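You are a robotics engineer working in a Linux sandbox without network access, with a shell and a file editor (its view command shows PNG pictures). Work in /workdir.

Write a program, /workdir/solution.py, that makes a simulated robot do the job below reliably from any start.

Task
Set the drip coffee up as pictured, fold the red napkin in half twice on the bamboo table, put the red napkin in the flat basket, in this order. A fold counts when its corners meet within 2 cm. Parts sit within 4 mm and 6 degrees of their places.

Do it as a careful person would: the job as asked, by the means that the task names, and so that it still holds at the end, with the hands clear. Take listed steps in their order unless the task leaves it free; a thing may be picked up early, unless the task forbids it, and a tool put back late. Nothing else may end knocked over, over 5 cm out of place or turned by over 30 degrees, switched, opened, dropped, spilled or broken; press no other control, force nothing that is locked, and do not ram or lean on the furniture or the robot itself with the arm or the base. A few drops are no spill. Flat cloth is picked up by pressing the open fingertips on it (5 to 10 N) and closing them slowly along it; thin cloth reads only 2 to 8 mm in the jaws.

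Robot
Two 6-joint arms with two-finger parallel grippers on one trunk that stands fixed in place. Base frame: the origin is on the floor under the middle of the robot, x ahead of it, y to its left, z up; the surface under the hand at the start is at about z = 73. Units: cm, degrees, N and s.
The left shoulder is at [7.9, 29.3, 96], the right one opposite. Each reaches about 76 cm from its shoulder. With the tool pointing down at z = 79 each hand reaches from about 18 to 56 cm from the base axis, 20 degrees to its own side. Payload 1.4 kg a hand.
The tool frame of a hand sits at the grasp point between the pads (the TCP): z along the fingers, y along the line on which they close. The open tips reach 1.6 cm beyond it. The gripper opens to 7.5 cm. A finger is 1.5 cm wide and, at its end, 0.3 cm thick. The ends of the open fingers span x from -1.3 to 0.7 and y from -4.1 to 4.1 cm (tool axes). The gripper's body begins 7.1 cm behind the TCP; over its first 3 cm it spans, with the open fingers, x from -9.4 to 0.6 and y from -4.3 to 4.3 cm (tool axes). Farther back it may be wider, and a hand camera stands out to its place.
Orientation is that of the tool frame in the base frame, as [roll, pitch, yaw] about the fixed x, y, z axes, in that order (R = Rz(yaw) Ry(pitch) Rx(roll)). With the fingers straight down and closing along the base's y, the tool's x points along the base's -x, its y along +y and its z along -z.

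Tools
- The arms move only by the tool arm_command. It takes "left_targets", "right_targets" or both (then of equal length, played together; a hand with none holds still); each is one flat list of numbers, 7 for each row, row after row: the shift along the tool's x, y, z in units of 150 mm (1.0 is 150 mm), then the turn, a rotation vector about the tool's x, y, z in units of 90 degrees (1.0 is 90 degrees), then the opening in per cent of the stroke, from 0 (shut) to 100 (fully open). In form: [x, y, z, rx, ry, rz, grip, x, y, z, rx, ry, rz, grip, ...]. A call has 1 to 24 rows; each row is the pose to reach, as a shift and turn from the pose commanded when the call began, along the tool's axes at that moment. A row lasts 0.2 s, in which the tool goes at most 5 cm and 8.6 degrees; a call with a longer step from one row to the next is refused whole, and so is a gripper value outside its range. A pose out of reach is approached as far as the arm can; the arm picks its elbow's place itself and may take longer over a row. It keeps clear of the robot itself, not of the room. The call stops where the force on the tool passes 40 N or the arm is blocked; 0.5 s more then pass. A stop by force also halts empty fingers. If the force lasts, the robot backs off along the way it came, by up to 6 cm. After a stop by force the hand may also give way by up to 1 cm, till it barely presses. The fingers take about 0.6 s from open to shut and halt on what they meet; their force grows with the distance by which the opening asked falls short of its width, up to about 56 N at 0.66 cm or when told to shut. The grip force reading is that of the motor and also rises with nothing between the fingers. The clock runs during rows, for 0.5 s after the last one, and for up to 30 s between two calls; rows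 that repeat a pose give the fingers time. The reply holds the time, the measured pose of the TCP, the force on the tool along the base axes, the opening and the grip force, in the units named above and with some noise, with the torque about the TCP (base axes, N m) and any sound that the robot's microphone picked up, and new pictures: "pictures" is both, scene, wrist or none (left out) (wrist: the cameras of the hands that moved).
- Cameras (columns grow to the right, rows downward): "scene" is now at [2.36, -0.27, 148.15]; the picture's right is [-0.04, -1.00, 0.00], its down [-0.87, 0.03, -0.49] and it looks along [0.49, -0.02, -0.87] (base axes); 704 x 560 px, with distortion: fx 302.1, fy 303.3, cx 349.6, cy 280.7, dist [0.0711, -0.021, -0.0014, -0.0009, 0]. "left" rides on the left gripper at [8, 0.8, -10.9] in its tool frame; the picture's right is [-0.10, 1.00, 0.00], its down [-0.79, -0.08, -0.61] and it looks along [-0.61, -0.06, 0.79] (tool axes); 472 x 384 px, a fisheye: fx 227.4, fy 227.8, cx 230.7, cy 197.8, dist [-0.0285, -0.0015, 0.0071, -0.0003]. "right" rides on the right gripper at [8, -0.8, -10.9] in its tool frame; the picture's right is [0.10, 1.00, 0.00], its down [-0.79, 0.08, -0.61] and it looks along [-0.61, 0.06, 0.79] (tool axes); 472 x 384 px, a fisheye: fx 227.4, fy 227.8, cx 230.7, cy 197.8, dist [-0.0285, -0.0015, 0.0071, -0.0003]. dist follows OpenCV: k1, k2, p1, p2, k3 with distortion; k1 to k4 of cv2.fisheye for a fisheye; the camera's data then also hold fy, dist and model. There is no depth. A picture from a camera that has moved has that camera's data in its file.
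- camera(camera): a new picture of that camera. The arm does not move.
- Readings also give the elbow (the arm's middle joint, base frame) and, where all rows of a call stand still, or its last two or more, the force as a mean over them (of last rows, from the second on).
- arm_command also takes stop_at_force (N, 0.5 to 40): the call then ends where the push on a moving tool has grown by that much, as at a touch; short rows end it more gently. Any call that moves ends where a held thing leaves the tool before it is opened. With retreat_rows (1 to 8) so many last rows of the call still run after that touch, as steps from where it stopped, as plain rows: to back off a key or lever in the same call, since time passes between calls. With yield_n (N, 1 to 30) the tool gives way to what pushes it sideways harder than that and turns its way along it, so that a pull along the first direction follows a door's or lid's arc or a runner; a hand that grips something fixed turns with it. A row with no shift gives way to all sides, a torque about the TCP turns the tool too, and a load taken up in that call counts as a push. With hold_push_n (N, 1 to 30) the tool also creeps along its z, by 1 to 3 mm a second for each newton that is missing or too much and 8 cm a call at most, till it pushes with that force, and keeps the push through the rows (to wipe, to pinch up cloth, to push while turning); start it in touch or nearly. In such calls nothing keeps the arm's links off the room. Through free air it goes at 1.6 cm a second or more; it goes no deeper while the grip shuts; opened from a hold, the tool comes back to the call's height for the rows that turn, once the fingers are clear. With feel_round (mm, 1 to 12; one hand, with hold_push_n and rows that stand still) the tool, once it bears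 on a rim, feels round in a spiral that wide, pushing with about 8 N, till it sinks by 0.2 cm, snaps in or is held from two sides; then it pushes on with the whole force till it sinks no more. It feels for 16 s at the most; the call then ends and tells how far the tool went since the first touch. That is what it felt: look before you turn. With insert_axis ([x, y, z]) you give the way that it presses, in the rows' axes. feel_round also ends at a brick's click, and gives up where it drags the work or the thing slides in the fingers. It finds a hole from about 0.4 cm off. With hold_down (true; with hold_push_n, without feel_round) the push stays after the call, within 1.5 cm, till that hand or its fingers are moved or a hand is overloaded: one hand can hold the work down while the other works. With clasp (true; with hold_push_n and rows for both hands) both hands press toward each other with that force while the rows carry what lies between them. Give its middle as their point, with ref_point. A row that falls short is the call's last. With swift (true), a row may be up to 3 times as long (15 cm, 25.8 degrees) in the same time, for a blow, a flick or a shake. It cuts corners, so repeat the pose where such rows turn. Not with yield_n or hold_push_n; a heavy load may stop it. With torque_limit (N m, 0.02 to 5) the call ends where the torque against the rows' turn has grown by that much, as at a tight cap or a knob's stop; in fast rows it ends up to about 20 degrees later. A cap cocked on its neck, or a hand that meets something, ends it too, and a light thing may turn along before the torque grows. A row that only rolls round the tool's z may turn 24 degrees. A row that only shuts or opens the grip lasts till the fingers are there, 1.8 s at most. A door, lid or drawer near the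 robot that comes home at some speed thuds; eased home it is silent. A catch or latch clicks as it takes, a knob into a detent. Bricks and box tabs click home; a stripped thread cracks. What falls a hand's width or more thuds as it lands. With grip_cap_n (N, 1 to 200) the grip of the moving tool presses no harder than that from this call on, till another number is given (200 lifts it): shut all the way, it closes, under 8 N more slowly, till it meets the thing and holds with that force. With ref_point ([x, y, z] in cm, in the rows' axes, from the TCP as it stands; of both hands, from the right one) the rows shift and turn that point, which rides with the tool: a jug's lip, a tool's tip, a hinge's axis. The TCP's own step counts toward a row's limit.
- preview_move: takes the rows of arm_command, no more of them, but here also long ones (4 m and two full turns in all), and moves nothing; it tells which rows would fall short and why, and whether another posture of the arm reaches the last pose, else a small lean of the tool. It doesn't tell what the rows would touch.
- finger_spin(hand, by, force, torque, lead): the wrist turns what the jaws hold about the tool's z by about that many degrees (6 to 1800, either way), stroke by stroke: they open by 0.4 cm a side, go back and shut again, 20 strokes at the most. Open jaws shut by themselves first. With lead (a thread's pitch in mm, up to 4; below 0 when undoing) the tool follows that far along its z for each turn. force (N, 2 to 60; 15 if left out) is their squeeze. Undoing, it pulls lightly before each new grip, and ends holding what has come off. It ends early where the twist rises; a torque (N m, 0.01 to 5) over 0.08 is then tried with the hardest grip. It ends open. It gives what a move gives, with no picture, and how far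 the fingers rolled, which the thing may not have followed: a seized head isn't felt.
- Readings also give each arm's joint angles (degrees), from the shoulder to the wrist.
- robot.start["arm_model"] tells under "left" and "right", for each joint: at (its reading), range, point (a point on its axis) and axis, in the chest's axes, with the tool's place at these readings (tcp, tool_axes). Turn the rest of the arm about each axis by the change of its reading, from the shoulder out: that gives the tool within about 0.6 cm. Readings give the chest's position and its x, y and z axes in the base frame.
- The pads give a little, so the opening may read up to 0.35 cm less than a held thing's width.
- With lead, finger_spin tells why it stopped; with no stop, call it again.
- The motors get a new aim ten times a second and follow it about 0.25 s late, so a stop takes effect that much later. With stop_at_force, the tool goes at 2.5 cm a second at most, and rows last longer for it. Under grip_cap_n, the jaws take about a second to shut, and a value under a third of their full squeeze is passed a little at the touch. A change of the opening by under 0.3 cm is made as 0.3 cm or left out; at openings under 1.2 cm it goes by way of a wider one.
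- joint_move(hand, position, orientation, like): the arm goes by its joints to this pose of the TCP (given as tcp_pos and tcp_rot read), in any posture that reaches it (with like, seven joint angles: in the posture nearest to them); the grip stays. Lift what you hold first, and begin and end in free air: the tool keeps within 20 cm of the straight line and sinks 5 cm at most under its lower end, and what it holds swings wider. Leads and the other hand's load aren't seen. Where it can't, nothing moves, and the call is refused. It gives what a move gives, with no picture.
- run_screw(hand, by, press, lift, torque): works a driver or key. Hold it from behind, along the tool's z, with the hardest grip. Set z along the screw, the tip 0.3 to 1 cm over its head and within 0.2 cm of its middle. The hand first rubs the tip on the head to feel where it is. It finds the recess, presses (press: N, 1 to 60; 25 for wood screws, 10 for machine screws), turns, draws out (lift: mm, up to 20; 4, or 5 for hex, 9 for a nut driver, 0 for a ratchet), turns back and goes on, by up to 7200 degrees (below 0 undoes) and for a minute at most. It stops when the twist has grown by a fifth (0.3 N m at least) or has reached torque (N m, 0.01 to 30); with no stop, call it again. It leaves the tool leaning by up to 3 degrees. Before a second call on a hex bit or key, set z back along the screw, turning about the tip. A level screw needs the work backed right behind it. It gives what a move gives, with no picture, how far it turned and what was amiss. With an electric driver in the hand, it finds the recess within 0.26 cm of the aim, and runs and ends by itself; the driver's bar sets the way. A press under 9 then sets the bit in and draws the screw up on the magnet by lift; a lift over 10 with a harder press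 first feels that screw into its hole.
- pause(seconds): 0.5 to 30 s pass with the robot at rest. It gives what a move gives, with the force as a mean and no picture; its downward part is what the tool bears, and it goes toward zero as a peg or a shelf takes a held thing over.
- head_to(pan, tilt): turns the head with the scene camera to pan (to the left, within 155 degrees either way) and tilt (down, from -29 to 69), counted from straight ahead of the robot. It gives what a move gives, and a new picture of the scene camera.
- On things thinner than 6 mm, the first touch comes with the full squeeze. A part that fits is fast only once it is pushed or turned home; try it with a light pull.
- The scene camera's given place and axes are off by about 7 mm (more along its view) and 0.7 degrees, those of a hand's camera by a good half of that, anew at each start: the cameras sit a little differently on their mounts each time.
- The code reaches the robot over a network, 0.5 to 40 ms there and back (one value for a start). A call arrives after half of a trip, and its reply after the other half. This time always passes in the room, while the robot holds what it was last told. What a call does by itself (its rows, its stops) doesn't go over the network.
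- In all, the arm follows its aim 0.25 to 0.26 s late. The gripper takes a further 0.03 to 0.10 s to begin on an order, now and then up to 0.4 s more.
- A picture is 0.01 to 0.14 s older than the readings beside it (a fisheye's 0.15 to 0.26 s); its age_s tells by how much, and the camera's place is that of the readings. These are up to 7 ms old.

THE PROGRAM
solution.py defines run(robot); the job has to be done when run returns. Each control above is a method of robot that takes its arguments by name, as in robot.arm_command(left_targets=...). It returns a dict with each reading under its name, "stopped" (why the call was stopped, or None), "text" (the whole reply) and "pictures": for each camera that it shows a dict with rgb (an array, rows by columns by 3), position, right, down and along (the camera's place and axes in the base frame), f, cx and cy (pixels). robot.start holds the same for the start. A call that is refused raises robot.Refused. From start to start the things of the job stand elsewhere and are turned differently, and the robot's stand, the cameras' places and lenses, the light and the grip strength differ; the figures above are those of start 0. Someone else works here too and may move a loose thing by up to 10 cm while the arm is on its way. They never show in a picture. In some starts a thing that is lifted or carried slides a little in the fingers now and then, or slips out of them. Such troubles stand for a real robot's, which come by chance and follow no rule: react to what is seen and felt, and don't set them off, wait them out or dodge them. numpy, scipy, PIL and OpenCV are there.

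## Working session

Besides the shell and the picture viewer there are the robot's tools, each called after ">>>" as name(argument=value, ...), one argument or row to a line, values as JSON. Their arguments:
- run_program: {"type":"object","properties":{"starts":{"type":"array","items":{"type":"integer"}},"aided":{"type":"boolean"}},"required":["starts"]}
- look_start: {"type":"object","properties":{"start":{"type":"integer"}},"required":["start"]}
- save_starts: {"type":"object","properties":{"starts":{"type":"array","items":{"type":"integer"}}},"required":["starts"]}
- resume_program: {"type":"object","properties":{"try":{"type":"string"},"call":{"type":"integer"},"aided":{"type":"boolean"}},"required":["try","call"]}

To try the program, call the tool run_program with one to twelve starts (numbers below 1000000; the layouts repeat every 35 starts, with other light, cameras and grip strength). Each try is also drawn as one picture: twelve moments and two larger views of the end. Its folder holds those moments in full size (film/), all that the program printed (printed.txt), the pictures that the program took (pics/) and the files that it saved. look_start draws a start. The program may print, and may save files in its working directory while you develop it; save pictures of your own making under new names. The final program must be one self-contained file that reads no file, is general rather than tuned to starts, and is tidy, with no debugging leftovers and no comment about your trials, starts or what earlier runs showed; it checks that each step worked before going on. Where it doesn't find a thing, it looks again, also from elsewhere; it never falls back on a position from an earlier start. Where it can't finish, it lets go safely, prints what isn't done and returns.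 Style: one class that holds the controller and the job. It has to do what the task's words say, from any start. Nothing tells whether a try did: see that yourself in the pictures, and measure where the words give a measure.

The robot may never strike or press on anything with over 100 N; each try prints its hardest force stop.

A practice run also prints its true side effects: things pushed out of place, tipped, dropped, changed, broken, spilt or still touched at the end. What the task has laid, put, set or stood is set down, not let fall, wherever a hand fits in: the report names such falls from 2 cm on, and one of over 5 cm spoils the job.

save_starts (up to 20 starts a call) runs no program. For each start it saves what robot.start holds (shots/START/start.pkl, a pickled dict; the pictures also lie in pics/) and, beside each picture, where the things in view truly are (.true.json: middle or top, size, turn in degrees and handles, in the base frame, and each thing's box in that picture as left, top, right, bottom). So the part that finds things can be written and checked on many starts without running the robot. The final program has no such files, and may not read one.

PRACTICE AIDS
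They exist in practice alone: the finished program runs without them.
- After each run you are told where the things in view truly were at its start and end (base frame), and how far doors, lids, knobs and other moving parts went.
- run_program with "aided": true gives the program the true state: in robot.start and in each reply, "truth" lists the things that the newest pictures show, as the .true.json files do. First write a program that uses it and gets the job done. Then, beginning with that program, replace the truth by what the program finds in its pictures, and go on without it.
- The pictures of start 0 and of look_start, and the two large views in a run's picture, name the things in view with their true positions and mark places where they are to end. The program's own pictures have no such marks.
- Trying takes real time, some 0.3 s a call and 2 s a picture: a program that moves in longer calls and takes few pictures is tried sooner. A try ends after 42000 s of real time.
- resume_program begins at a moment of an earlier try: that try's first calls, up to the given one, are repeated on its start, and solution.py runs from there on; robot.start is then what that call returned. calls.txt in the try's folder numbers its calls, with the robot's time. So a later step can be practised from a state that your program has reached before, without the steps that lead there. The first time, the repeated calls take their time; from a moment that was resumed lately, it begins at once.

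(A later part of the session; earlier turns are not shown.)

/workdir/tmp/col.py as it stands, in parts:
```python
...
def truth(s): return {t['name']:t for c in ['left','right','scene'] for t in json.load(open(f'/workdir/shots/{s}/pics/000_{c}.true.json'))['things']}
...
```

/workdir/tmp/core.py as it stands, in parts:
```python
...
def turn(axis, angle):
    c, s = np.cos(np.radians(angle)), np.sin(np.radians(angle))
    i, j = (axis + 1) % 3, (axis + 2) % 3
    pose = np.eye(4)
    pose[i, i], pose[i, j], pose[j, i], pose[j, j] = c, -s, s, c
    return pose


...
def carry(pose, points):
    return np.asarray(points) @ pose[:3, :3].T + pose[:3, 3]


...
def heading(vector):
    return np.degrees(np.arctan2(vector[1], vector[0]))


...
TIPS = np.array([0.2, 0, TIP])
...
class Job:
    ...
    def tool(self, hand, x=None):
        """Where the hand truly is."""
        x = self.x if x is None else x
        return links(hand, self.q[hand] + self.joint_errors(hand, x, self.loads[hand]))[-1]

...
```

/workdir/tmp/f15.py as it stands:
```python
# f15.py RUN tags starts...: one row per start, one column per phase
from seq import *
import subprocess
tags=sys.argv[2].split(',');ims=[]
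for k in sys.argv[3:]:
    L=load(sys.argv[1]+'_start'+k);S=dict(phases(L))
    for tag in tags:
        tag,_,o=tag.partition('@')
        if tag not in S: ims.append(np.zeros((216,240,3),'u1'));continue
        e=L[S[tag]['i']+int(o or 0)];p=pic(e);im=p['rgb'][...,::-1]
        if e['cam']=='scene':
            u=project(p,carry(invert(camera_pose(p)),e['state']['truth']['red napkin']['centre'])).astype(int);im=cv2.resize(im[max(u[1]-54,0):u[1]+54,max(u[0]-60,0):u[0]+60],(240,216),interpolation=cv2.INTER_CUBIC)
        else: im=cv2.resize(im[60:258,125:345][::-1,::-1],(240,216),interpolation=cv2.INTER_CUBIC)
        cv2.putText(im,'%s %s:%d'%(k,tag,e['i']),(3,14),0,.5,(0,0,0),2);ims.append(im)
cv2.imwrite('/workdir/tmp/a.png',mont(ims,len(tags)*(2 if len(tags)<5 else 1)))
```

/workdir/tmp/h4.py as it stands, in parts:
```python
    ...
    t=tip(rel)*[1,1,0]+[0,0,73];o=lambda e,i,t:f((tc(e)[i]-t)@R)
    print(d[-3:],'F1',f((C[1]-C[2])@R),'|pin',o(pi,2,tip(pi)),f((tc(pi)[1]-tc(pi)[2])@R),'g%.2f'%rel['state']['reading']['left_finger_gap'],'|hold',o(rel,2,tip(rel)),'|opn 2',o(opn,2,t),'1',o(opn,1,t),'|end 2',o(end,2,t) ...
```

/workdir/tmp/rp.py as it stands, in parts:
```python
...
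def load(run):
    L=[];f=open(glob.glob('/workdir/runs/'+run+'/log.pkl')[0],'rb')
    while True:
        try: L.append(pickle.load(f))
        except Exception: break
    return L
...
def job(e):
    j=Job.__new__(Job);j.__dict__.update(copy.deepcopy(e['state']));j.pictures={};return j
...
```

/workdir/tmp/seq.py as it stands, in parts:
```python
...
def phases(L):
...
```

```bash
cd /workdir/tmp; python3 seq.py 042 F2 sqp sqo SQ cap cal END 2>&1 | cut -c1-100
```

```text
840 {} ['the lid has been moved', 'Done.']
   F2  #185 a 19 c0  0.4,-0.0, 0.0 | c1 -0.1,-0.6, 0.2 | c2 -1.6, 0.0, 0.3 MAX 2.0 xy 2.0
   sqp #191 a 17 c0 -0.4, 1.0, 2.4 | c1 -1.0, 0.1, 1.7 | c2 -0.9, 0.5, 1.8 MAX 2.6 xy 1.1
   sqo #194 a 16 c0  0.2,-1.1, 3.0 | c1 -0.7,-1.1, 2.8 | c2 -0.9,-0.7, 2.1 MAX 3.2 xy 1.4
   SQ  #198 a 16 c0  0.8,-2.1, 1.1 | c1 -1.6,-0.1, 0.2 | c2 -2.4, 0.5,-0.1 MAX 4.3 xy 4.1
   cap #209 a-114 c0  0.1, 0.0, 0.4 | c1 -0.7,-0.7, 0.6 | c2 -0.0, 0.1, 0.5 MAX 1.2 xy 1.1
   cal #213 a-95 c0  0.1, 0.0, 0.3 | c1 -0.6,-0.8, 0.4 | c2  0.0, 0.0, 0.4 MAX 1.1 xy 1.1
   END #216 a-101 c0 -1.0, 0.4, 0.7 | c1 -2.4, 0.5, 1.6 | c2 -1.9, 0.9, 0.8 MAX 2.9 xy 2.5
843 {'cone': 1.7, 'hold1': (3.6, 2.5), 'bias1': (-0.4, 1.5), 'hang': 1} ['Done.']
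   F2  #134 a 13 c0 -0.8, 1.3, 0.0 | c1 -0.8, 0.5, 0.2 | c2 -2.1, 0.9, 0.3 MAX 2.4 xy 2.3
   sqp #140 a 15 c0  0.1,-0.0, 0.5 | c1 -0.8,-1.0, 1.1 | c2 -0.5,-0.6, 0.6 MAX 1.7 xy 1.3
   sqo #143 a 18 c0  1.3,-0.4, 1.1 | c1  0.1,-0.6, 1.9 | c2 -0.1, 0.3, 1.3 MAX 2.0 xy 1.6
   SQ  #147 a 24 c0  1.3, 0.5, 0.0 | c1  1.0,-0.2, 0.4 | c2  0.1, 0.6, 0.3 MAX 1.4 xy 1.4
   cap #158 a 22 c0  1.0, 0.8, 0.9 | c1  0.2, 0.0, 0.9 | c2  0.5, 0.5, 1.7 MAX 1.9 xy 1.3
   cal #163 a-91 c0  0.8, 0.8, 1.0 | c1  0.1,-0.1, 0.9 | c2  0.4, 0.4, 1.7 MAX 1.8 xy 1.1
   END #166 a-89 c0  2.0, 1.3, 1.2 | c1  1.1, 0.2, 1.3 | c2  1.2, 1.0, 2.2 MAX 2.7 xy 2.4
846 {'cone': 1.7, 'hold1': (3.6, 2.5), 'bias1': (-0.4, 1.5)} ['the pot is not between the fingers', 
   F2  #154 a  9 0-3 -0.1,-1.7, 0.3 | 1-2  1.3, 0.1, 0.9
   F2  #185 a  3 c0  0.0,-1.2, 0.0 | c1 -2.0, 1.0, 0.0 | c2 -1.8, 1.1, 1.3 MAX 3.2 xy 3.0
   sqp #191 a  3 c0 -0.0,-0.1, 0.9 | c1 -0.5,-0.5, 0.1 | c2 -0.2,-0.2, 2.0 MAX 2.0 xy 0.7
   sqo #194 a  1 c0 -0.8, 0.9, 0.8 | c1 -1.6, 0.7, 0.2 | c2 -0.9, 0.4, 1.1 MAX 1.8 xy 1.7
   SQ  #198 a  4 c0 -0.8, 1.2, 0.3 | c1 -2.2, 1.9, 0.0 | c2 -1.6, 1.7, 0.0 MAX 2.9 xy 2.9
   cap #209 a-108 c0  0.2, 0.5, 1.6 | c1 -0.3, 0.1, 0.8 | c2  0.3, 0.8, 1.6 MAX 1.8 xy 0.9
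   cal #213 a-79 c0  1.5, 0.4, 2.9 | c1  1.0, 0.0, 2.0 | c2  1.5, 0.6, 2.9 MAX 3.3 xy 1.7
   END #216 a-78 c0  2.3, 0.7, 0.1 | c1  1.7, 0.9, 0.0 | c2  2.8, 0.4, 0.4 MAX 2.8 xy 2.8
849 {} ['Done.']
   F2  #149 a 15 c0 -1.1, 0.6, 0.1 | c1  0.1,-1.4, 0.4 | c2 -1.6, 0.4, 1.2 MAX 2.7 xy 2.6
   sqp #155 a 16 c0  0.4, 0.9, 1.0 | c1  0.2, 0.4, 1.8 | c2  0.4, 1.1, 1.8 MAX 2.2 xy 1.2
   sqo #158 a 13 c0  0.8, 1.9, 1.4 | c1  1.0, 1.3, 2.4 | c2  0.4, 2.5, 1.9 MAX 3.1 xy 2.5
   SQ  #162 a 13 c0  0.9, 1.5, 0.1 | c1  0.7, 1.6, 0.4 | c2 -0.5, 3.1, 0.4 MAX 3.2 xy 3.1
   cap #183 a-89 c0  0.5, 0.5, 2.0 | c1 -0.4,-0.5, 0.9 | c2 -0.8,-1.0, 1.5 MAX 2.1 xy 2.0
   cal #187 a-105 c0  0.2, 0.1, 2.1 | c1 -0.3,-0.8, 0.7 | c2 -0.6,-1.5, 1.2 MAX 2.1 xy 1.8
   END #190 a-100 c0  1.8,-0.7, 1.4 | c1  1.2,-2.3, 0.8 | c2  0.9,-2.2, 1.6 MAX 2.8 xy 2.6
852 {'cone': 1.7, 'hold1': (3.6, 2.5), 'bias1': (-0.4, 1.5), 'hang': 1} ['the napkin does not lie in
   F2  #150 a 12 c0  0.5,-0.2, 0.0 | c1 -2.2,-2.4, 0.5 | c2 -0.3,-2.9, 0.4 MAX 3.5 xy 3.5
   sqp #156 a 15 c0 -0.1, 0.5, 1.6 | c1 -2.4,-1.7, 2.5 | c2 -1.8,-1.4, 4.3 MAX 4.9 xy 3.3
   sqo #159 a 12 c0  0.3,-0.3, 1.7 | c1 -2.5,-2.3, 2.1 | c2 -1.1,-1.9, 3.2 MAX 4.0 xy 3.5
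   SQ  #163 a 12 c0  0.2, 0.3, 0.5 | c1 -2.9,-1.9, 0.6 | c2 -1.3,-2.0, 0.3 MAX 3.7 xy 3.7
   cap #174 a 14 c0  0.2, 0.4, 1.3 | c1 -2.8,-1.6, 2.0 | c2 -1.8,-1.5, 3.2 MAX 4.0 xy 3.5
   cal #179 a-76 0-3  0.9, 0.8, 2.2 | 1-2 -1.1,-7.2,-1.1
   END #183 a-76 0-3  0.6, 1.9, 1.7 | 1-2 -1.1,-7.2,-1.2
853 {'hang': 1} ['Done.']
   F2  #145 a 15 c0  0.4, 0.2, 0.0 | c1  0.1,-0.5, 0.2 | c2 -0.4,-0.2, 0.3 MAX 0.9 xy 0.8
   sqp #151 a 15 c0  0.1, 0.7, 1.7 | c1 -0.6, 0.3, 1.7 | c2 -0.5, 0.5, 2.6 MAX 2.7 xy 0.8
   sqo #154 a 11 c0 -0.0, 0.3, 2.5 | c1 -1.5, 0.4, 2.5 | c2 -1.2, 0.4, 2.9 MAX 3.2 xy 1.6
   SQ  #158 a 16 c0 -0.6, 0.9, 0.5 | c1 -2.3, 0.8, 0.3 | c2 -2.5, 1.0, 0.3 MAX 2.7 xy 2.7
   cap #169 a 14 c0  0.3, 0.5, 1.2 | c1 -0.3,-0.4, 1.8 | c2 -0.6,-0.6, 1.3 MAX 1.9 xy 1.4
   cal #174 a-87 c0  0.4, 0.6, 1.2 | c1 -0.3,-0.3, 2.0 | c2 -0.5,-0.4, 1.4 MAX 2.0 xy 1.3
   END #177 a-90 c0 -1.2, 1.4, 1.2 | c1 -1.8, 0.3, 1.6 | c2 -1.4, 0.1, 1.7 MAX 2.4 xy 1.8
854 {'cone': 1.7, 'hold1': (3.6, 2.5), 'bias1': (-0.4, 1.5)} ['Done.']
   F2  #142 a 16 c0 -0.4, 0.4, 0.0 | c1 -0.9, 0.4, 0.3 | c2 -2.5, 1.0, 0.4 MAX 2.7 xy 2.7
   sqp #148 a 17 c0 -0.1,-0.4, 0.0 | c1 -0.1,-0.5, 1.2 | c2 -0.2,-0.4, 1.0 MAX 1.3 xy 0.5
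   sqo #151 a 20 c0 -0.1, 0.0, 0.0 | c1 -0.0,-0.3, 1.5 | c2 -1.0, 1.0, 1.8 MAX 2.3 xy 1.7
   SQ  #155 a 20 c0 -0.4, 1.0, 0.2 | c1 -1.0, 0.9, 0.3 | c2 -2.4, 2.2, 0.6 MAX 3.3 xy 3.2
   cap #166 a-95 c0  0.6, 0.5, 0.3 | c1  0.2, 0.1, 1.2 | c2  0.4, 0.4, 1.9 MAX 2.0 xy 0.8
   cal #170 a-89 c0  0.5, 0.5, 0.3 | c1  0.2,-0.0, 1.2 | c2  0.4, 0.3, 1.8 MAX 1.9 xy 0.7
   END #173 a-86 c0 -0.3, 1.4, 0.0 | c1  0.2, 0.6, 1.1 | c2  0.1, 1.9, 1.8 MAX 2.6 xy 1.9
858 {} ['the tumbler has been moved', 'Done.']
   F2  #148 a 18 c0  0.3, 0.1, 0.0 | c1 -1.1, 0.2, 1.1 | c2 -13.3,-9.0, 1.6 MAX 16.4 xy 16.3
   sqp #154 a 17 c0  0.2, 0.8, 1.6 | c1 -0.9,-0.0, 2.8 | c2 -11.9,-8.0, 1.3 MAX 15.0 xy 15.0
   sqo #157 a 13 c0  0.1, 0.8, 1.3 | c1 -0.9, 0.5, 2.3 | c2 -13.1,-8.1, 1.6 MAX 15.9 xy 15.9
   SQ  #161 a 12 c0 -0.0, 0.7, 0.3 | c1 -1.1, 0.6, 1.3 | c2 -13.3,-8.2, 1.4 MAX 16.0 xy 16.0
   cap #172 a-106 c0  0.8, 0.5, 0.6 | c1 -0.4,-0.5, 2.7 | c2 -11.5,-7.9, 1.2 MAX 14.9 xy 14.9
   cal #176 a-87 c0  0.8, 0.7, 0.7 | c1 -0.4,-0.5, 2.7 | c2 -12.8,-7.3,-0.5 MAX 15.8 xy 15.8
   END #179 a-93 c0 -0.2, 1.4, 0.5 | c1 -1.5, 1.1, 2.4 | c2 -13.5,-8.0, 1.6 MAX 16.3 xy 16.3
861 {'cone': 1.7, 'hold1': (3.6, 2.5), 'bias1': (-0.4, 1.5)} ['Done.']
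   F2  #138 a 18 c0  0.0,-0.2, 0.0 | c1 -0.7, 1.1, 0.2 | c2 -0.6,-0.1, 0.3 MAX 1.5 xy 1.5
   sqp #144 a 16 c0 -0.9, 0.7, 0.2 | c1 -0.1, 1.6, 1.7 | c2 -0.5, 1.0, 3.1 MAX 3.3 xy 1.6
   sqo #147 a 18 c0 -1.1, 0.7, 0.3 | c1 -0.5, 1.3, 0.6 | c2 -1.3, 1.2, 2.7 MAX 3.2 xy 1.8
   SQ  #151 a 19 c0 -0.2, 1.5, 0.0 | c1 -1.1, 3.1, 0.0 | c2 -1.3, 2.4, 0.4 MAX 3.3 xy 3.3
   cap #162 a-107 c0  0.6, 0.6, 1.5 | c1  0.7, 0.8, 0.6 | c2  0.5, 0.6, 1.8 MAX 2.0 xy 1.1
   cal #166 a-86 c0  0.6, 0.6, 1.6 | c1  0.7, 0.9, 0.7 | c2  0.4, 0.5, 1.9 MAX 2.0 xy 1.1
   END #169 a-91 c0 -0.8, 1.3, 0.7 | c1 -1.0, 1.8, 0.3 | c2 -1.0, 1.7, 1.2 MAX 2.3 xy 2.1
864 {'hang': 1} ['the server is not between the fingers', 'the server is not between the fingers', '
   F2  #224 a  7 c0  0.1, 0.1, 0.0 | c1 -1.2,-0.9, 0.5 | c2 -1.4,-1.3, 0.5 MAX 2.1 xy 2.1
   sqp #230 a 10 c0 -0.3, 0.1, 0.0 | c1 -0.7,-0.4, 1.3 | c2 -0.9,-0.6, 2.6 MAX 2.8 xy 1.1
   sqo #233 a  8 c0  0.3,-0.3, 0.2 | c1 -1.4,-0.3, 1.2 | c2 -1.2,-0.6, 1.5 MAX 2.0 xy 1.6
   SQ  #237 a  8 c0  0.2, 0.2, 0.6 | c1 -1.7, 0.1, 0.5 | c2 -1.8, 0.1, 0.7 MAX 2.0 xy 2.0
   cap #248 a  3 c0 -0.5, 0.1, 0.2 | c1 -1.1,-0.5, 1.6 | c2 -1.1,-0.5, 2.3 MAX 2.6 xy 1.3
   cal #253 a-87 c0  0.1, 0.1, 1.5 | c1 -0.4,-0.8, 2.8 | c2 -0.8,-1.1, 3.4 MAX 3.6 xy 1.4
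869 {'hang': 1} ['the phin has been moved', 'Done.']
   F2  #165 a  8 c0  0.9, 0.4, 0.0 | c1  2.6,-0.2, 0.9 | c2  1.8,-1.7, 1.3 MAX 2.8 xy 2.6
   sqp #171 a  7 c0  0.0, 0.9, 0.0 | c1  0.3, 2.0, 0.9 | c2 -0.5, 0.1, 3.2 MAX 3.3 xy 2.1
   sqo #174 a  8 c0  0.8, 1.2, 0.7 | c1  0.1, 2.1, 1.1 | c2 -0.0, 0.5, 4.0 MAX 4.0 xy 2.1
   SQ  #178 a  8 c0  1.0, 2.7, 0.1 | c1 -0.3, 3.7, 0.0 | c2  0.8, 2.5, 0.8 MAX 3.7 xy 3.7
   cap #189 a  7 c0  1.4, 2.1, 1.0 | c1  0.9, 1.9, 0.4 | c2  1.2, 1.9, 4.6 MAX 5.1 xy 2.5
   cal #194 a-88 c0  1.2, 2.1, 1.3 | c1  0.7, 1.8, 0.3 | c2  0.8, 1.6, 5.0 MAX 5.3 xy 2.4
   END #197 a-86 c0  2.5, 0.4, 0.0 | c1  1.1, 1.4, 0.0 | c2  2.5, 1.8, 3.4 MAX 4.6 xy 3.1
874 {'cone': 1.7, 'hold1': (3.6, 2.5), 'bias1': (-0.4, 1.5), 'hang': 1} ['Done.']
   F2  #147 a  9 c0  0.9, 0.1, 0.0 | c1  0.9, 0.2, 0.1 | c2  1.7,-1.5, 0.5 MAX 2.3 xy 2.2
   sqp #153 a  7 c0  0.8, 0.8, 1.8 | c1  0.8, 0.6, 2.7 | c2  0.2, 0.1, 3.3 MAX 3.3 xy 1.1
   sqo #156 a  1 c0  0.4, 1.0, 1.7 | c1  0.0, 1.7, 1.8 | c2 -0.3, 1.1, 2.9 MAX 3.1 xy 1.7
   SQ  #160 a  1 c0  1.0, 0.3, 0.0 | c1  0.7, 1.1, 0.2 | c2  0.3, 0.6, 0.7 MAX 1.3 xy 1.3
   cap #171 a -2 c0  1.0, 0.9, 1.2 | c1  1.0, 0.9, 1.1 | c2  0.7, 0.7, 2.5 MAX 2.7 xy 1.3
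   cal #176 a-77 c0 22.0, 1.7, 3.4 | c1 22.1, 1.9, 3.3 | c2 22.0, 1.9, 4.7 MAX 22.5 xy 22.2
   END #179 a-77 c0 21.9, 1.7, 0.4 | c1 22.0, 1.9, 0.6 | c2 22.5, 1.2, 1.4 MAX 22.6 xy 22.5
```

```bash
cd /workdir/tmp; python3 f15.py 042 F2@-1,sqp@-3,sqp@-1,sqp,sqo@-1,sqo 840 843 849 853 854 861
```

```text
(no output)
```

View /workdir/tmp/a.png

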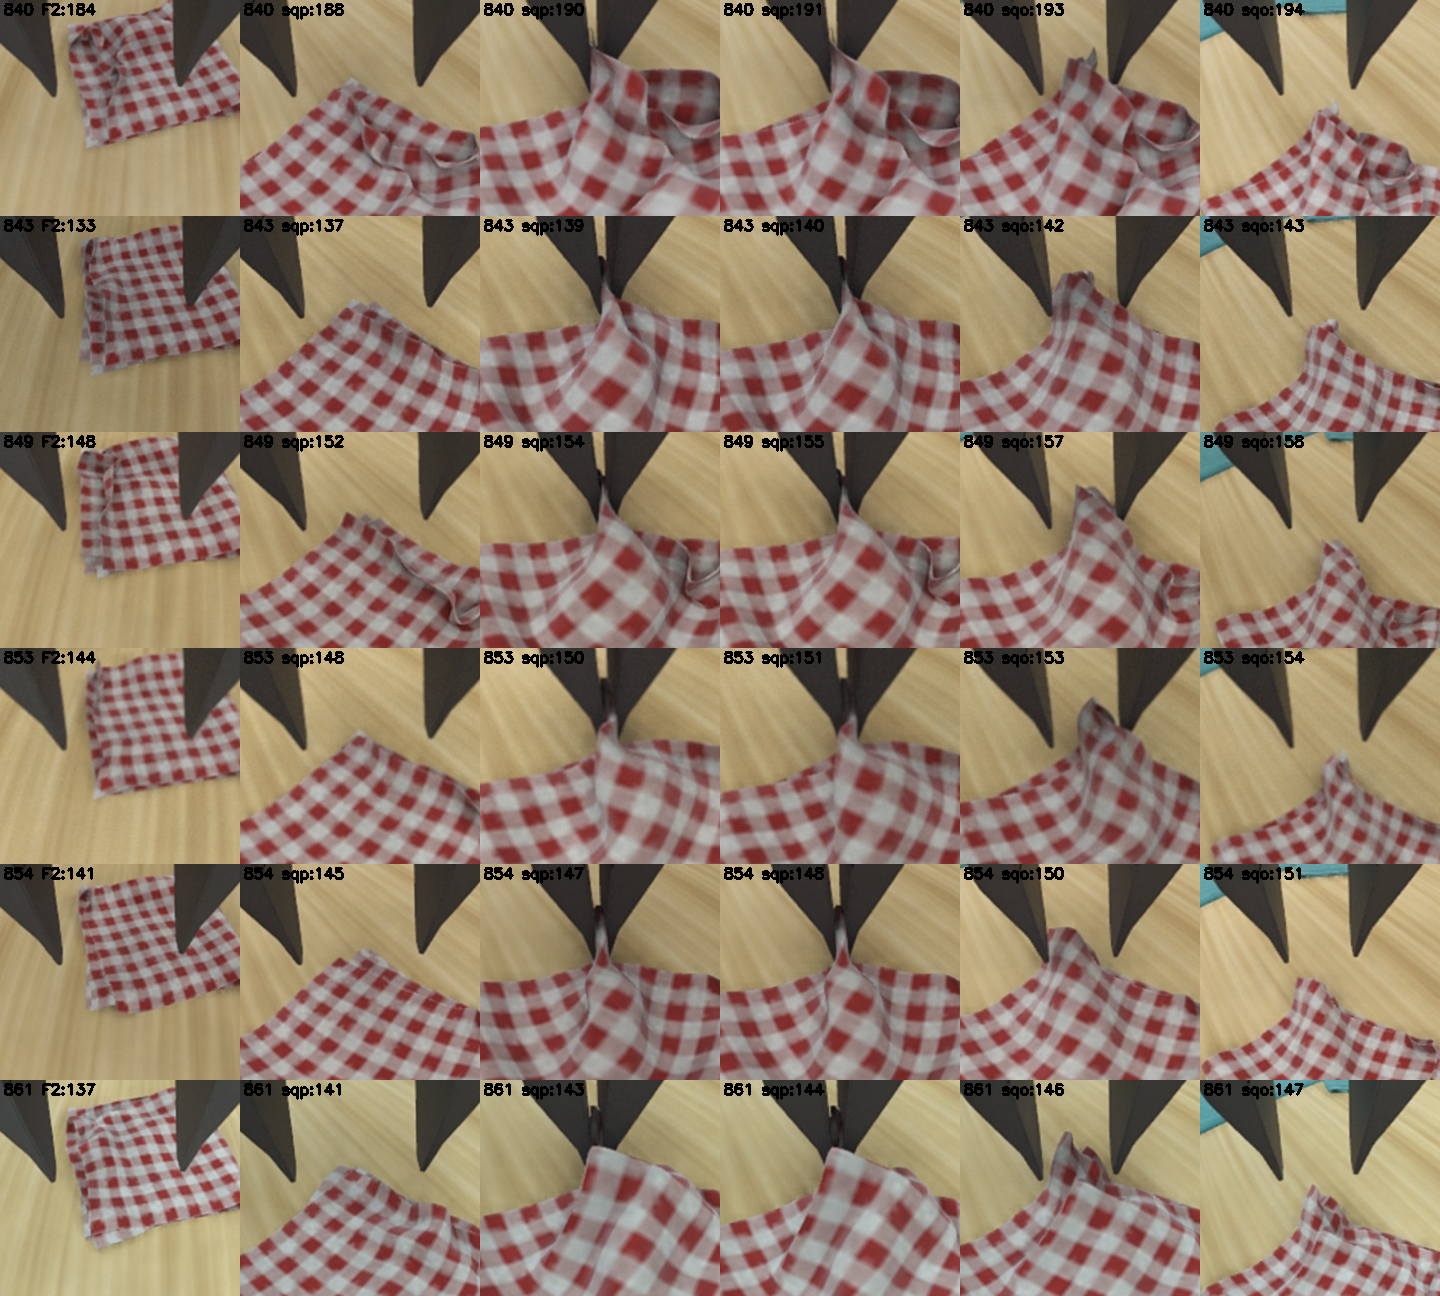

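```bash
cd /workdir/tmp; python3 -c "
from seq import *
L=load('042_start853');S=dict(phases(L))
print(L[0]['state']['truth']['red napkin'])
for t in ('F1','F2','END'): print(t,S[t]['state']['truth']['red napkin'])
"; cat rp.py | head -40; cat mock.py
```

```text
{'name': 'red napkin', 'centre': [50.1, 25.9, 73.0], 'corners': [[34.6, 41.8, 73.1], [34.3, 11.5, 73.1], [64.7, 10.7, 73.1], [64.9, 40.9, 73.1]], 'top_z': 73.2, 'own_corners': [[34.6, 41.8, 73.1], [34.3, 11.5, 73.1], [64.7, 10.7, 73.1], [64.9, 40.9, 73.1]], 'lies_open': 1.0}
F1 {'name': 'red napkin', 'centre': [49.7, 17.7, 73.3], 'corners': [[33.5, 21.8, 73.1], [36.3, 7.1, 73.7], [65.6, 13.7, 74.6], [63.2, 27.7, 73.1]], 'top_z': 75.0, 'own_corners': [[63.5, 27.1, 73.4], [34.7, 20.4, 73.8], [33.5, 21.8, 73.1], [63.2, 27.7, 73.1]], 'lies_open': 0.53}
F2 {'name': 'red napkin', 'centre': [43.2, 16.0, 73.5], 'corners': [[33.5, 21.6, 73.4], [38.6, 7.3, 74.4], [51.7, 10.6, 74.0], [48.4, 25.1, 73.1]], 'top_z': 76.0, 'own_corners': [[48.4, 25.1, 73.1], [48.3, 24.3, 73.3], [47.8, 24.5, 73.4], [48.1, 24.8, 73.1]], 'lies_open': 0.27}
END {'name': 'red napkin', 'centre': [49.9, -30.1, 74.2], 'corners': [[42.9, -36.5, 73.7], [57.3, -36.5, 74.7], [58.2, -24.3, 73.5], [43.4, -22.8, 74.9]], 'top_z': 77.0, 'own_corners': [[57.3, -36.5, 74.7], [56.2, -35.9, 75.1], [56.0, -36.3, 75.2], [55.9, -37.7, 73.5]], 'lies_open': 0.25}
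import pickle,cv2,numpy as np,sys,glob,copy
sys.path.insert(0,'/workdir/tmp')
import core as c
from core import *
from mont import mont
from shapefit import drawfit,NM
np.set_printoptions(precision=2,suppress=True,linewidth=170)
def load(run):
    L=[];f=open(glob.glob('/workdir/runs/'+run+'/log.pkl')[0],'rb')
    while True:
        try: L.append(pickle.load(f))
        except Exception: break
    return L
def pic(e): return dict(e['pic'],rgb=cv2.imdecode(e['png'],1))
def job(e):
    j=Job.__new__(Job);j.__dict__.update(copy.deepcopy(e['state']));j.pictures={};return j
def show(j,cam,sc=2,names=None):
    p=j.pictures[cam];P={n:j.pose(n) for n in j.anchor}
    return drawfit(p,p['rgb'],j.eye(cam),P,sc,names)
def crop(j,cam,name,im,sc,half=110,z=3):
    u=project(j.pictures[cam],carry(invert(j.eye(cam))@j.pose(name),[0,0,z]))
    x,y=int(u[0]*sc),int(u[1]*sc);h=int(half*sc)
    im=cv2.copyMakeBorder(im,h,h,h,h,0);return im[max(y,0):max(y,0)+2*h,max(x,0):max(x,0)+2*h]
if __name__=='__main__':
    L=load(sys.argv[1]);name=sys.argv[2];ims=[];sc=float(sys.argv[3]);half=int(sys.argv[4])
    for a in sys.argv[5:]:
        raw=a.endswith('r');e=L[int(a.rstrip('r'))];j=job(e);j.observe(e['cam'],pic(e))
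        im=show(j,e['cam'],sc,['basket'] if raw else None)
        if raw: im=cv2.resize(pic(e)['rgb'][...,::-1],None,fx=sc,fy=sc,interpolation=cv2.INTER_CUBIC)
        if name!='all': im=crop(j,e['cam'],name,im,sc,half)
        im=np.ascontiguousarray(im);cv2.putText(im,a,(5,20),0,.7,(0,255,255),2);ims.append(im)
    cv2.imwrite('/workdir/tmp/a.png',mont(ims,max(1,min(len(ims),1400//ims[0].shape[1]))))
# kinematic dry run of the napkin steps on layouts: worst joint leeway, hand-hand room, clearance
import sys,traceback
from plan2 import *
import core,re
src=open('/workdir/tmp/x2.py').read();V=eval(re.search(r'^V=(.*)$',src,re.M)[1]);core.V=V
def rpy(T):
    R=T[:3,:3];return [np.degrees(np.arctan2(R[2,1],R[2,2])),np.degrees(-np.arcsin(R[2,0])),np.degrees(np.arctan2(R[1,0],R[0,0]))]
class Fake:
    Refused=KeyError
    def __init__(s,P):
        s.P=P;s.T={h:tool_pose([22,-41*SIDE[h],100],-20*SIDE[h]) for h in SIDE};s.g={h:7.5 for h in SIDE};s.t=0;s.w={};s.start=s.rep();s.n=0
    def rep(s):
        r={'stopped':None,'text':'','clock':s.t,'pictures':{h:dict(position=[0,0,0],right=[1,0,0],down=[0,1,0],along=[0,0,1]) for h in (*SIDE,'scene')}}
        for h in SIDE: r.update({h+'_tcp_pos':s.T[h][:3,3],h+'_tcp_rot':rpy(s.T[h]),h+'_finger_gap':max(s.g[h],.2),h+'_joint angles':[0]*7,h+'_force':[0,0,0],h+'_moment':[0,0,0]})
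        return r
    def arm_command(s,left_targets=None,right_targets=None,**o):
        R={h:np.reshape(t,(-1,7)) for h,t in (('left',left_targets),('right',right_targets)) if t};T0=dict(s.T);s.n+=1
        w='>'.join(f.name for f in traceback.extract_stack() if f.name in Job.__dict__ and f.name not in('play','glide','go'))
        for i in range(len(next(iter(R.values())))):
            s.t+=.2
            for h,r in R.items():
                T=T0[h]@twist(r[i,:6]*np.repeat([15,90],3));d=untwist(invert(s.T[h])@T)
                if 'hold_push_n' not in o: assert norm(d[:3])<5 and norm(d[3:])<8.6,(w,d)
                if 'hold_push_n' in o: T=T@shift(z=max(carry(T,TIPS)[2]-73.1,0)/-T[2,2])
                s.T[h]=T;s.g[h]=r[i,6]*.075
                if V.get('vv') and h=='right' and 'second_fold>re' in w: print(w,carry(T,TIPS),np.array(rpy(T)),'%.1f %.1f'%(clearance([T],s.g[h],s.P,('table','basket')),room_between(s.T)),min(s.P,key=lambda n:clearance([T],s.g[h],{n:s.P[n]})))
                m=s.w.setdefault(w.split('>')[0],{})
                for k,v in ((h[0]+'lee',leeway(h,T)),(h[0]+'clr',clearance([T],s.g[h],s.P,('table','basket'))),('room',room_between(s.T))):
                    if v<m.get(k,(99,))[0]: m[k]=(v,w.split('>',1)[-1])
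        return s.rep()
    def joint_move(s,**k): return s.rep()
    def head_to(s,**k): return s.rep()
class M(Job):
    def P(s,*a): pass
    def observe(s,*a): return set(FOUND)
    def spot_corner(s,h,f,*a): return np.zeros(3)
    spot_edges=spot_corner
    def lever(s,*a): return 0
    def find_napkin(s):
        s.survey();s.k=getattr(s,'k',-1)+1
        if s.k in(1,2):
            F=s.last[0];B=carry(F,[7,15,0])[0]-max(V['far'],s.edge+18)
            C=carry(F,[[0,15,0],[0,-15,0],[15,-15,0],[15,15,0]] if s.k==1 else [[0,15-B,0],[0,-B,0],[15,-B,0],[15,15-B,0]])
            s.corners=cloth_corners(C,s.yaw)[0]
        s.cloth=s.corners
        return np.array([15,15])
    def swivel(s,a,b):
        Job.swivel(s,a,b);s.corners=carry(b@invert(a),s.corners);s.yaw=heading(b[:2,0]);s.note_+=' sw%s'%b[:2,3]
    def share_in_basket(s): s.find_napkin();s.q_=getattr(s,'q_',-1)+1;return s.q_
    def draw_back(s): Job.draw_back(s);s.last=strip_site(s.poses(),s.edge,s.corners[:,1].max()),0
    def fit_open_napkin(s): s.put('napkin',flat_frame(s.corners.mean(0),0),[0]*6)
    def say(s,t,hands): s.note_=getattr(s,'note_','')+' '+t+str([s.tilts[h].round() for h in hands]).replace(' ','').replace('.','')
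    def pressed(s,f,*a): s.say('p',f);s.at=carry(s.tool(list(f)[0]),TIPS)
    def touch(s,aims,*a): Job.touch(s,aims,*a);s.say('t',aims)
    def open_toward(s,hands,*a):
        s.say('',hands);Job.open_toward(s,hands,*a)
        if s.k>=2: s.corners=s.corners+(carry(s.tool(list(hands)[0]),TIPS)-s.at)*[1,1,0]
def dry(k,steps=('first_fold','second_fold','square_up','stow'),v=False):
    P,C,edge=world(k);f=Fake(P);j=M(f);j.x[:]=0;j.missed=set();j.corners=C;j.edge=edge
    for n in FOUND: j.put(n,P[n],[0]*6)
    j.fixtures['card']=P['card'];out=''
    for st in steps:
        try: j.find_napkin();getattr(j,V.get(st,st))()
        except Exception: traceback.print_exc();break
        st=V.get(st,st);out+=' | '+st[:5]+' '+' '.join('%s %.1f %s'%(k,*x) for k,x in f.w.get(st,{}).items() if x[0]<(2 if 'lee' in k else .3))
        if v and st[0]=='f': out+=' at %s th%.0f'%(j.last[0][:2,3],heading(j.last[0][:2,1]))
    print(k,'t%.0f n%d'%(f.t,f.n),out,j.note_.replace('array','').replace('(','').replace(')',''),flush=True)
if __name__=='__main__':
    for a in sys.argv[1:]:
        if '=' in a: exec('V[%r]=%s'%tuple(a.split('=',1)))
        elif a.endswith('.py'): exec(open(a).read())
        else: dry(int(a),v=True)
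```

```bash
cd /workdir/tmp; cat > f16.py <<'E'
# f16.py RUN_start...: corner 1 and 2 relative to the left fingertips through fold 2 (x along strip, y left)
from seq import *
for r in sys.argv[1:]:
    L=load(r.replace('_','_start'));print(r);a=None
    for e in L:
        if 'second_fold' not in e['where'] or e['cam']!='left': continue
        j=job(e);C=np.array(j.truth['red napkin']['own_corners'])
        if a is None: a=heading(C[3]-C[2]);R=turn(2,a)[:3,:3]
        T=carry(j.tool('left'),TIPS)
        print('  %3d %-28s tipz %4.1f gap %.2f'%(e['i'],e['where'][-28:],T[2]-73,j.reading['left_finger_gap']),'c1',(C[1]-T)@R,'c2',(C[2]-T)@R)
E
python3 f16.py 042_858 041_808 041_811 041_838 042_853 042_840 | grep -v -e smooth -e retire
```

```text
042_858
  118 second_fold>pinch>travel     tipz  9.2 gap 5.04 c1 [-0.19 -1.26 -8.92] c2 [-1.17  0.64 -9.12]
  119 second_fold>pinch            tipz  4.8 gap 5.04 c1 [-0.05 -0.14 -4.54] c2 [-1.03  1.76 -4.74]
  120 second_fold>pinch            tipz  1.9 gap 5.04 c1 [ 0.06  0.51 -1.59] c2 [-0.92  2.42 -1.79]
  121 d_fold>pinch>pressed>pressed tipz  0.0 gap 5.03 c1 [0.3  1.78 0.37] c2 [-0.65  2.76  0.07]
  122 second_fold>pinch            tipz  0.1 gap 0.18 c1 [0.2  1.09 0.12] c2 [-0.04  1.44  1.12]
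  123 second_fold>pinch>rise       tipz  1.2 gap 0.17 c1 [0.22 1.11 0.05] c2 [-0.23  2.    0.65]
  130 second_fold>lead             tipz 11.1 gap 0.17 c1 [ 0.14  0.99 -0.27] c2 [ -1.93  -9.51 -10.17]
  132 second_fold>lead             tipz  6.6 gap 0.17 c1 [ 0.28  0.89 -0.04] c2 [ -7.3  -10.36  -6.24]
  134 second_fold>lead             tipz  2.7 gap 0.17 c1 [ 0.22  0.89 -0.01] c2 [-9.15 -9.53  0.09]
  136 second_fold>lead             tipz  1.8 gap 0.17 c1 [0.27 0.89 0.  ] c2 [-9.59 -8.84  0.9 ]
  141 second_fold>lead             tipz  1.8 gap 0.17 c1 [0.26 0.97 0.01] c2 [-8.13 -8.51  0.01]
  142 second_fold>open_toward      tipz  1.7 gap 3.02 c1 [-1.49  1.65 -0.  ] c2 [-11.1   -8.42  -0.  ]
041_808
   35 second_fold>pinch>travel     tipz  9.3 gap 4.96 c1 [ 0.29 -2.99 -9.07] c2 [-0.65  0.47 -9.17]
   36 second_fold>pinch            tipz  4.9 gap 4.96 c1 [ 0.47 -2.33 -4.73] c2 [-0.46  1.13 -4.83]
   37 second_fold>pinch            tipz  2.0 gap 4.96 c1 [ 0.48 -1.5  -1.79] c2 [-0.45  1.96 -1.89]
   38 d_fold>pinch>pressed>pressed tipz  0.1 gap 4.96 c1 [ 0.44 -1.19  0.06] c2 [-0.24  2.64 -0.04]
   39 second_fold>pinch            tipz  0.3 gap 0.15 c1 [ 0.61 -1.41  1.05] c2 [1.89 1.24 0.55]
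   40 second_fold>pinch>rise       tipz  1.5 gap 0.15 c1 [ 0.6  -1.4   0.96] c2 [0.67 2.02 0.66]
   47 second_fold>lead             tipz 10.9 gap 0.15 c1 [ 0.56 -1.05  1.67] c2 [-1.43 -1.58 -8.93]
   49 second_fold>lead             tipz  6.6 gap 0.15 c1 [ 0.44 -1.24  1.25] c2 [-3.93 -1.45 -5.75]
   51 second_fold>lead             tipz  2.6 gap 0.15 c1 [ 0.5  -1.26  1.35] c2 [-6.37 -1.32 -1.25]
   53 second_fold>lead             tipz  1.7 gap 0.15 c1 [ 0.43 -1.17  1.42] c2 [-6.96 -1.36 -0.18]
   58 second_fold>lead             tipz  1.8 gap 0.15 c1 [ 0.45 -1.26  1.35] c2 [-7.02 -1.23 -0.65]
   59 second_fold>open_toward      tipz  1.7 gap 2.98 c1 [-0.29 -0.48  0.21] c2 [-10.36  -1.    -0.59]
041_811
   35 second_fold>pinch>travel     tipz  9.1 gap 5.05 c1 [ 0.64 -2.39 -8.94] c2 [-0.93  0.22 -9.04]
   36 second_fold>pinch            tipz  4.7 gap 5.05 c1 [-1.92 -0.16 -4.5 ] c2 [-3.48  2.45 -4.6 ]
   37 second_fold>pinch            tipz  1.8 gap 5.05 c1 [-2.21  0.46 -1.64] c2 [-3.77  3.08 -1.74]
   38 d_fold>pinch>pressed>pressed tipz  0.1 gap 5.04 c1 [-1.03  0.75 -0.03] c2 [-2.56  3.56 -0.03]
   39 second_fold>pinch            tipz  0.2 gap 0.16 c1 [-2.37  1.56 -0.09] c2 [-2.9   2.57 -0.19]
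   40 second_fold>pinch>rise       tipz  1.5 gap 0.16 c1 [-2.96  1.68 -0.69] c2 [-3.68  3.33 -1.39]
   47 second_fold>lead             tipz 11.0 gap 0.16 c1 [-3.13  1.82 -0.96] c2 [-3.06 -4.59 -7.96]
   49 second_fold>lead             tipz  6.7 gap 0.16 c1 [-2.69  1.98 -0.57] c2 [-4.2  -5.37 -5.47]
   51 second_fold>lead             tipz  2.7 gap 0.16 c1 [-1.37  2.93 -0.31] c2 [-8.25 -3.16  0.09]
   53 second_fold>lead             tipz  1.7 gap 0.16 c1 [-0.81  2.89 -0.34] c2 [-7.91 -2.14  1.76]
   58 second_fold>lead             tipz  1.7 gap 0.16 c1 [-0.98  3.09 -0.09] c2 [-7.98 -1.96  1.31]
   59 second_fold>open_toward      tipz  1.8 gap 2.97 c1 [-3.9   3.83 -1.36] c2 [-9.4   0.95 -0.56]
041_838
   35 second_fold>pinch>travel     tipz  9.3 gap 5.00 c1 [-0.24 -0.46 -8.87] c2 [-0.86  0.14 -9.17]
   36 second_fold>pinch            tipz  4.8 gap 5.00 c1 [ 0.14  1.   -4.42] c2 [-0.47  1.61 -4.72]
   37 second_fold>pinch            tipz  1.9 gap 5.00 c1 [ 0.25  1.75 -1.48] c2 [-0.36  2.35 -1.78]
   38 d_fold>pinch>pressed>pressed tipz  0.2 gap 5.00 c1 [0.3  1.89 0.29] c2 [-0.33  2.39 -0.11]
   39 second_fold>pinch            tipz  0.3 gap 0.61 c1 [-0.18  0.96  0.22] c2 [-0.18  1.56  0.32]
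   40 second_fold>pinch>rise       tipz  1.6 gap 0.18 c1 [-0.32  1.    0.17] c2 [0.6  1.76 0.57]
   47 second_fold>lead             tipz 10.9 gap 0.18 c1 [-0.55  1.84  0.02] c2 [ -5.76  -4.44 -10.18]
   49 second_fold>lead             tipz  6.6 gap 0.18 c1 [-0.32  1.55  0.71] c2 [-8.28 -4.81 -6.49]
   51 second_fold>lead             tipz  2.6 gap 0.18 c1 [-0.45  1.15  0.81] c2 [-9.85 -6.71 -0.09]
   53 second_fold>lead             tipz  1.7 gap 0.18 c1 [-0.28  1.25  0.72] c2 [-10.09  -5.94   0.12]
   58 second_fold>lead             tipz  1.7 gap 0.18 c1 [-0.35  1.11  0.84] c2 [-10.31  -5.75   0.04]
   59 second_fold>open_toward      tipz  1.7 gap 3.06 c1 [-0.73  1.75  0.04] c2 [-13.61  -5.67   0.04]
042_853
  115 second_fold>pinch>travel     tipz  9.3 gap 4.95 c1 [-1.01 -0.25 -8.48] c2 [-1.91  1.36 -9.18]
  116 second_fold>pinch            tipz  5.0 gap 4.95 c1 [-0.92  0.91 -4.17] c2 [-1.83  2.52 -4.87]
  117 second_fold>pinch            tipz  2.0 gap 4.95 c1 [-0.94  1.47 -1.17] c2 [-1.84  3.08 -1.87]
  118 d_fold>pinch>pressed>pressed tipz  0.0 gap 4.95 c1 [-0.44  2.74  1.17] c2 [-1.8   3.62  0.17]
  119 second_fold>pinch            tipz  0.1 gap 0.20 c1 [-0.86  2.27  1.64] c2 [-0.91  1.97  1.94]
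  120 second_fold>pinch>rise       tipz  1.7 gap 0.20 c1 [-0.88  2.32  1.72] c2 [-0.94  2.03  1.92]
  127 second_fold>lead             tipz 11.2 gap 0.20 c1 [-0.71  2.52  0.94] c2 [-0.75  2.33  1.24]
  129 second_fold>lead             tipz  6.7 gap 0.20 c1 [-0.65  2.21  1.41] c2 [-0.7   1.92  1.71]
  131 second_fold>lead             tipz  2.8 gap 0.20 c1 [-0.66  2.13  1.47] c2 [-0.7   1.94  1.67]
  133 second_fold>lead             tipz  1.9 gap 0.20 c1 [-0.72  2.29  1.42] c2 [-0.77  1.99  1.72]
  138 second_fold>lead             tipz  1.7 gap 0.20 c1 [-0.69  2.3   1.46] c2 [-0.75  2.01  1.76]
  139 second_fold>open_toward      tipz  1.7 gap 3.00 c1 [-0.43  3.3  -0.81] c2 [-0.92  3.4  -0.61]
042_840
  155 second_fold>pinch>travel     tipz  9.2 gap 5.02 c1 [ 0.2  -1.6  -8.68] c2 [-0.85  0.17 -9.08]
  156 second_fold>pinch            tipz  4.8 gap 5.02 c1 [ 0.33 -0.09 -4.28] c2 [-0.72  1.69 -4.68]
  157 second_fold>pinch            tipz  1.9 gap 5.02 c1 [ 0.41  0.6  -1.36] c2 [-0.64  2.38 -1.76]
  158 d_fold>pinch>pressed>pressed tipz  0.0 gap 5.02 c1 [0.74 1.54 0.68] c2 [-0.5   2.74  0.08]
  159 second_fold>pinch            tipz  0.1 gap 0.20 c1 [ 0.33 -0.22  1.9 ] c2 [0.28 1.51 1.4 ]
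  160 second_fold>pinch>rise       tipz  2.0 gap 0.20 c1 [ 0.35 -0.22  1.78] c2 [0.41 1.49 1.38]
  167 second_fold>lead             tipz 11.0 gap 0.20 c1 [0.58 0.23 2.  ] c2 [0.51 1.75 0.9 ]
  169 second_fold>lead             tipz  6.7 gap 0.20 c1 [ 0.45 -0.16  2.05] c2 [0.39 1.46 1.25]
  171 second_fold>lead             tipz  2.7 gap 0.20 c1 [ 0.47 -0.13  2.04] c2 [0.41 1.5  1.34]
  173 second_fold>lead             tipz  1.7 gap 0.20 c1 [ 0.42 -0.13  2.09] c2 [0.46 1.48 1.29]
  178 second_fold>lead             tipz  1.7 gap 0.20 c1 [ 0.46 -0.13  2.11] c2 [0.4  1.5  1.31]
  179 second_fold>open_toward      tipz  1.7 gap 3.04 c1 [ 0.5   2.22 -1.21] c2 [-1.29  2.39 -0.31]
```

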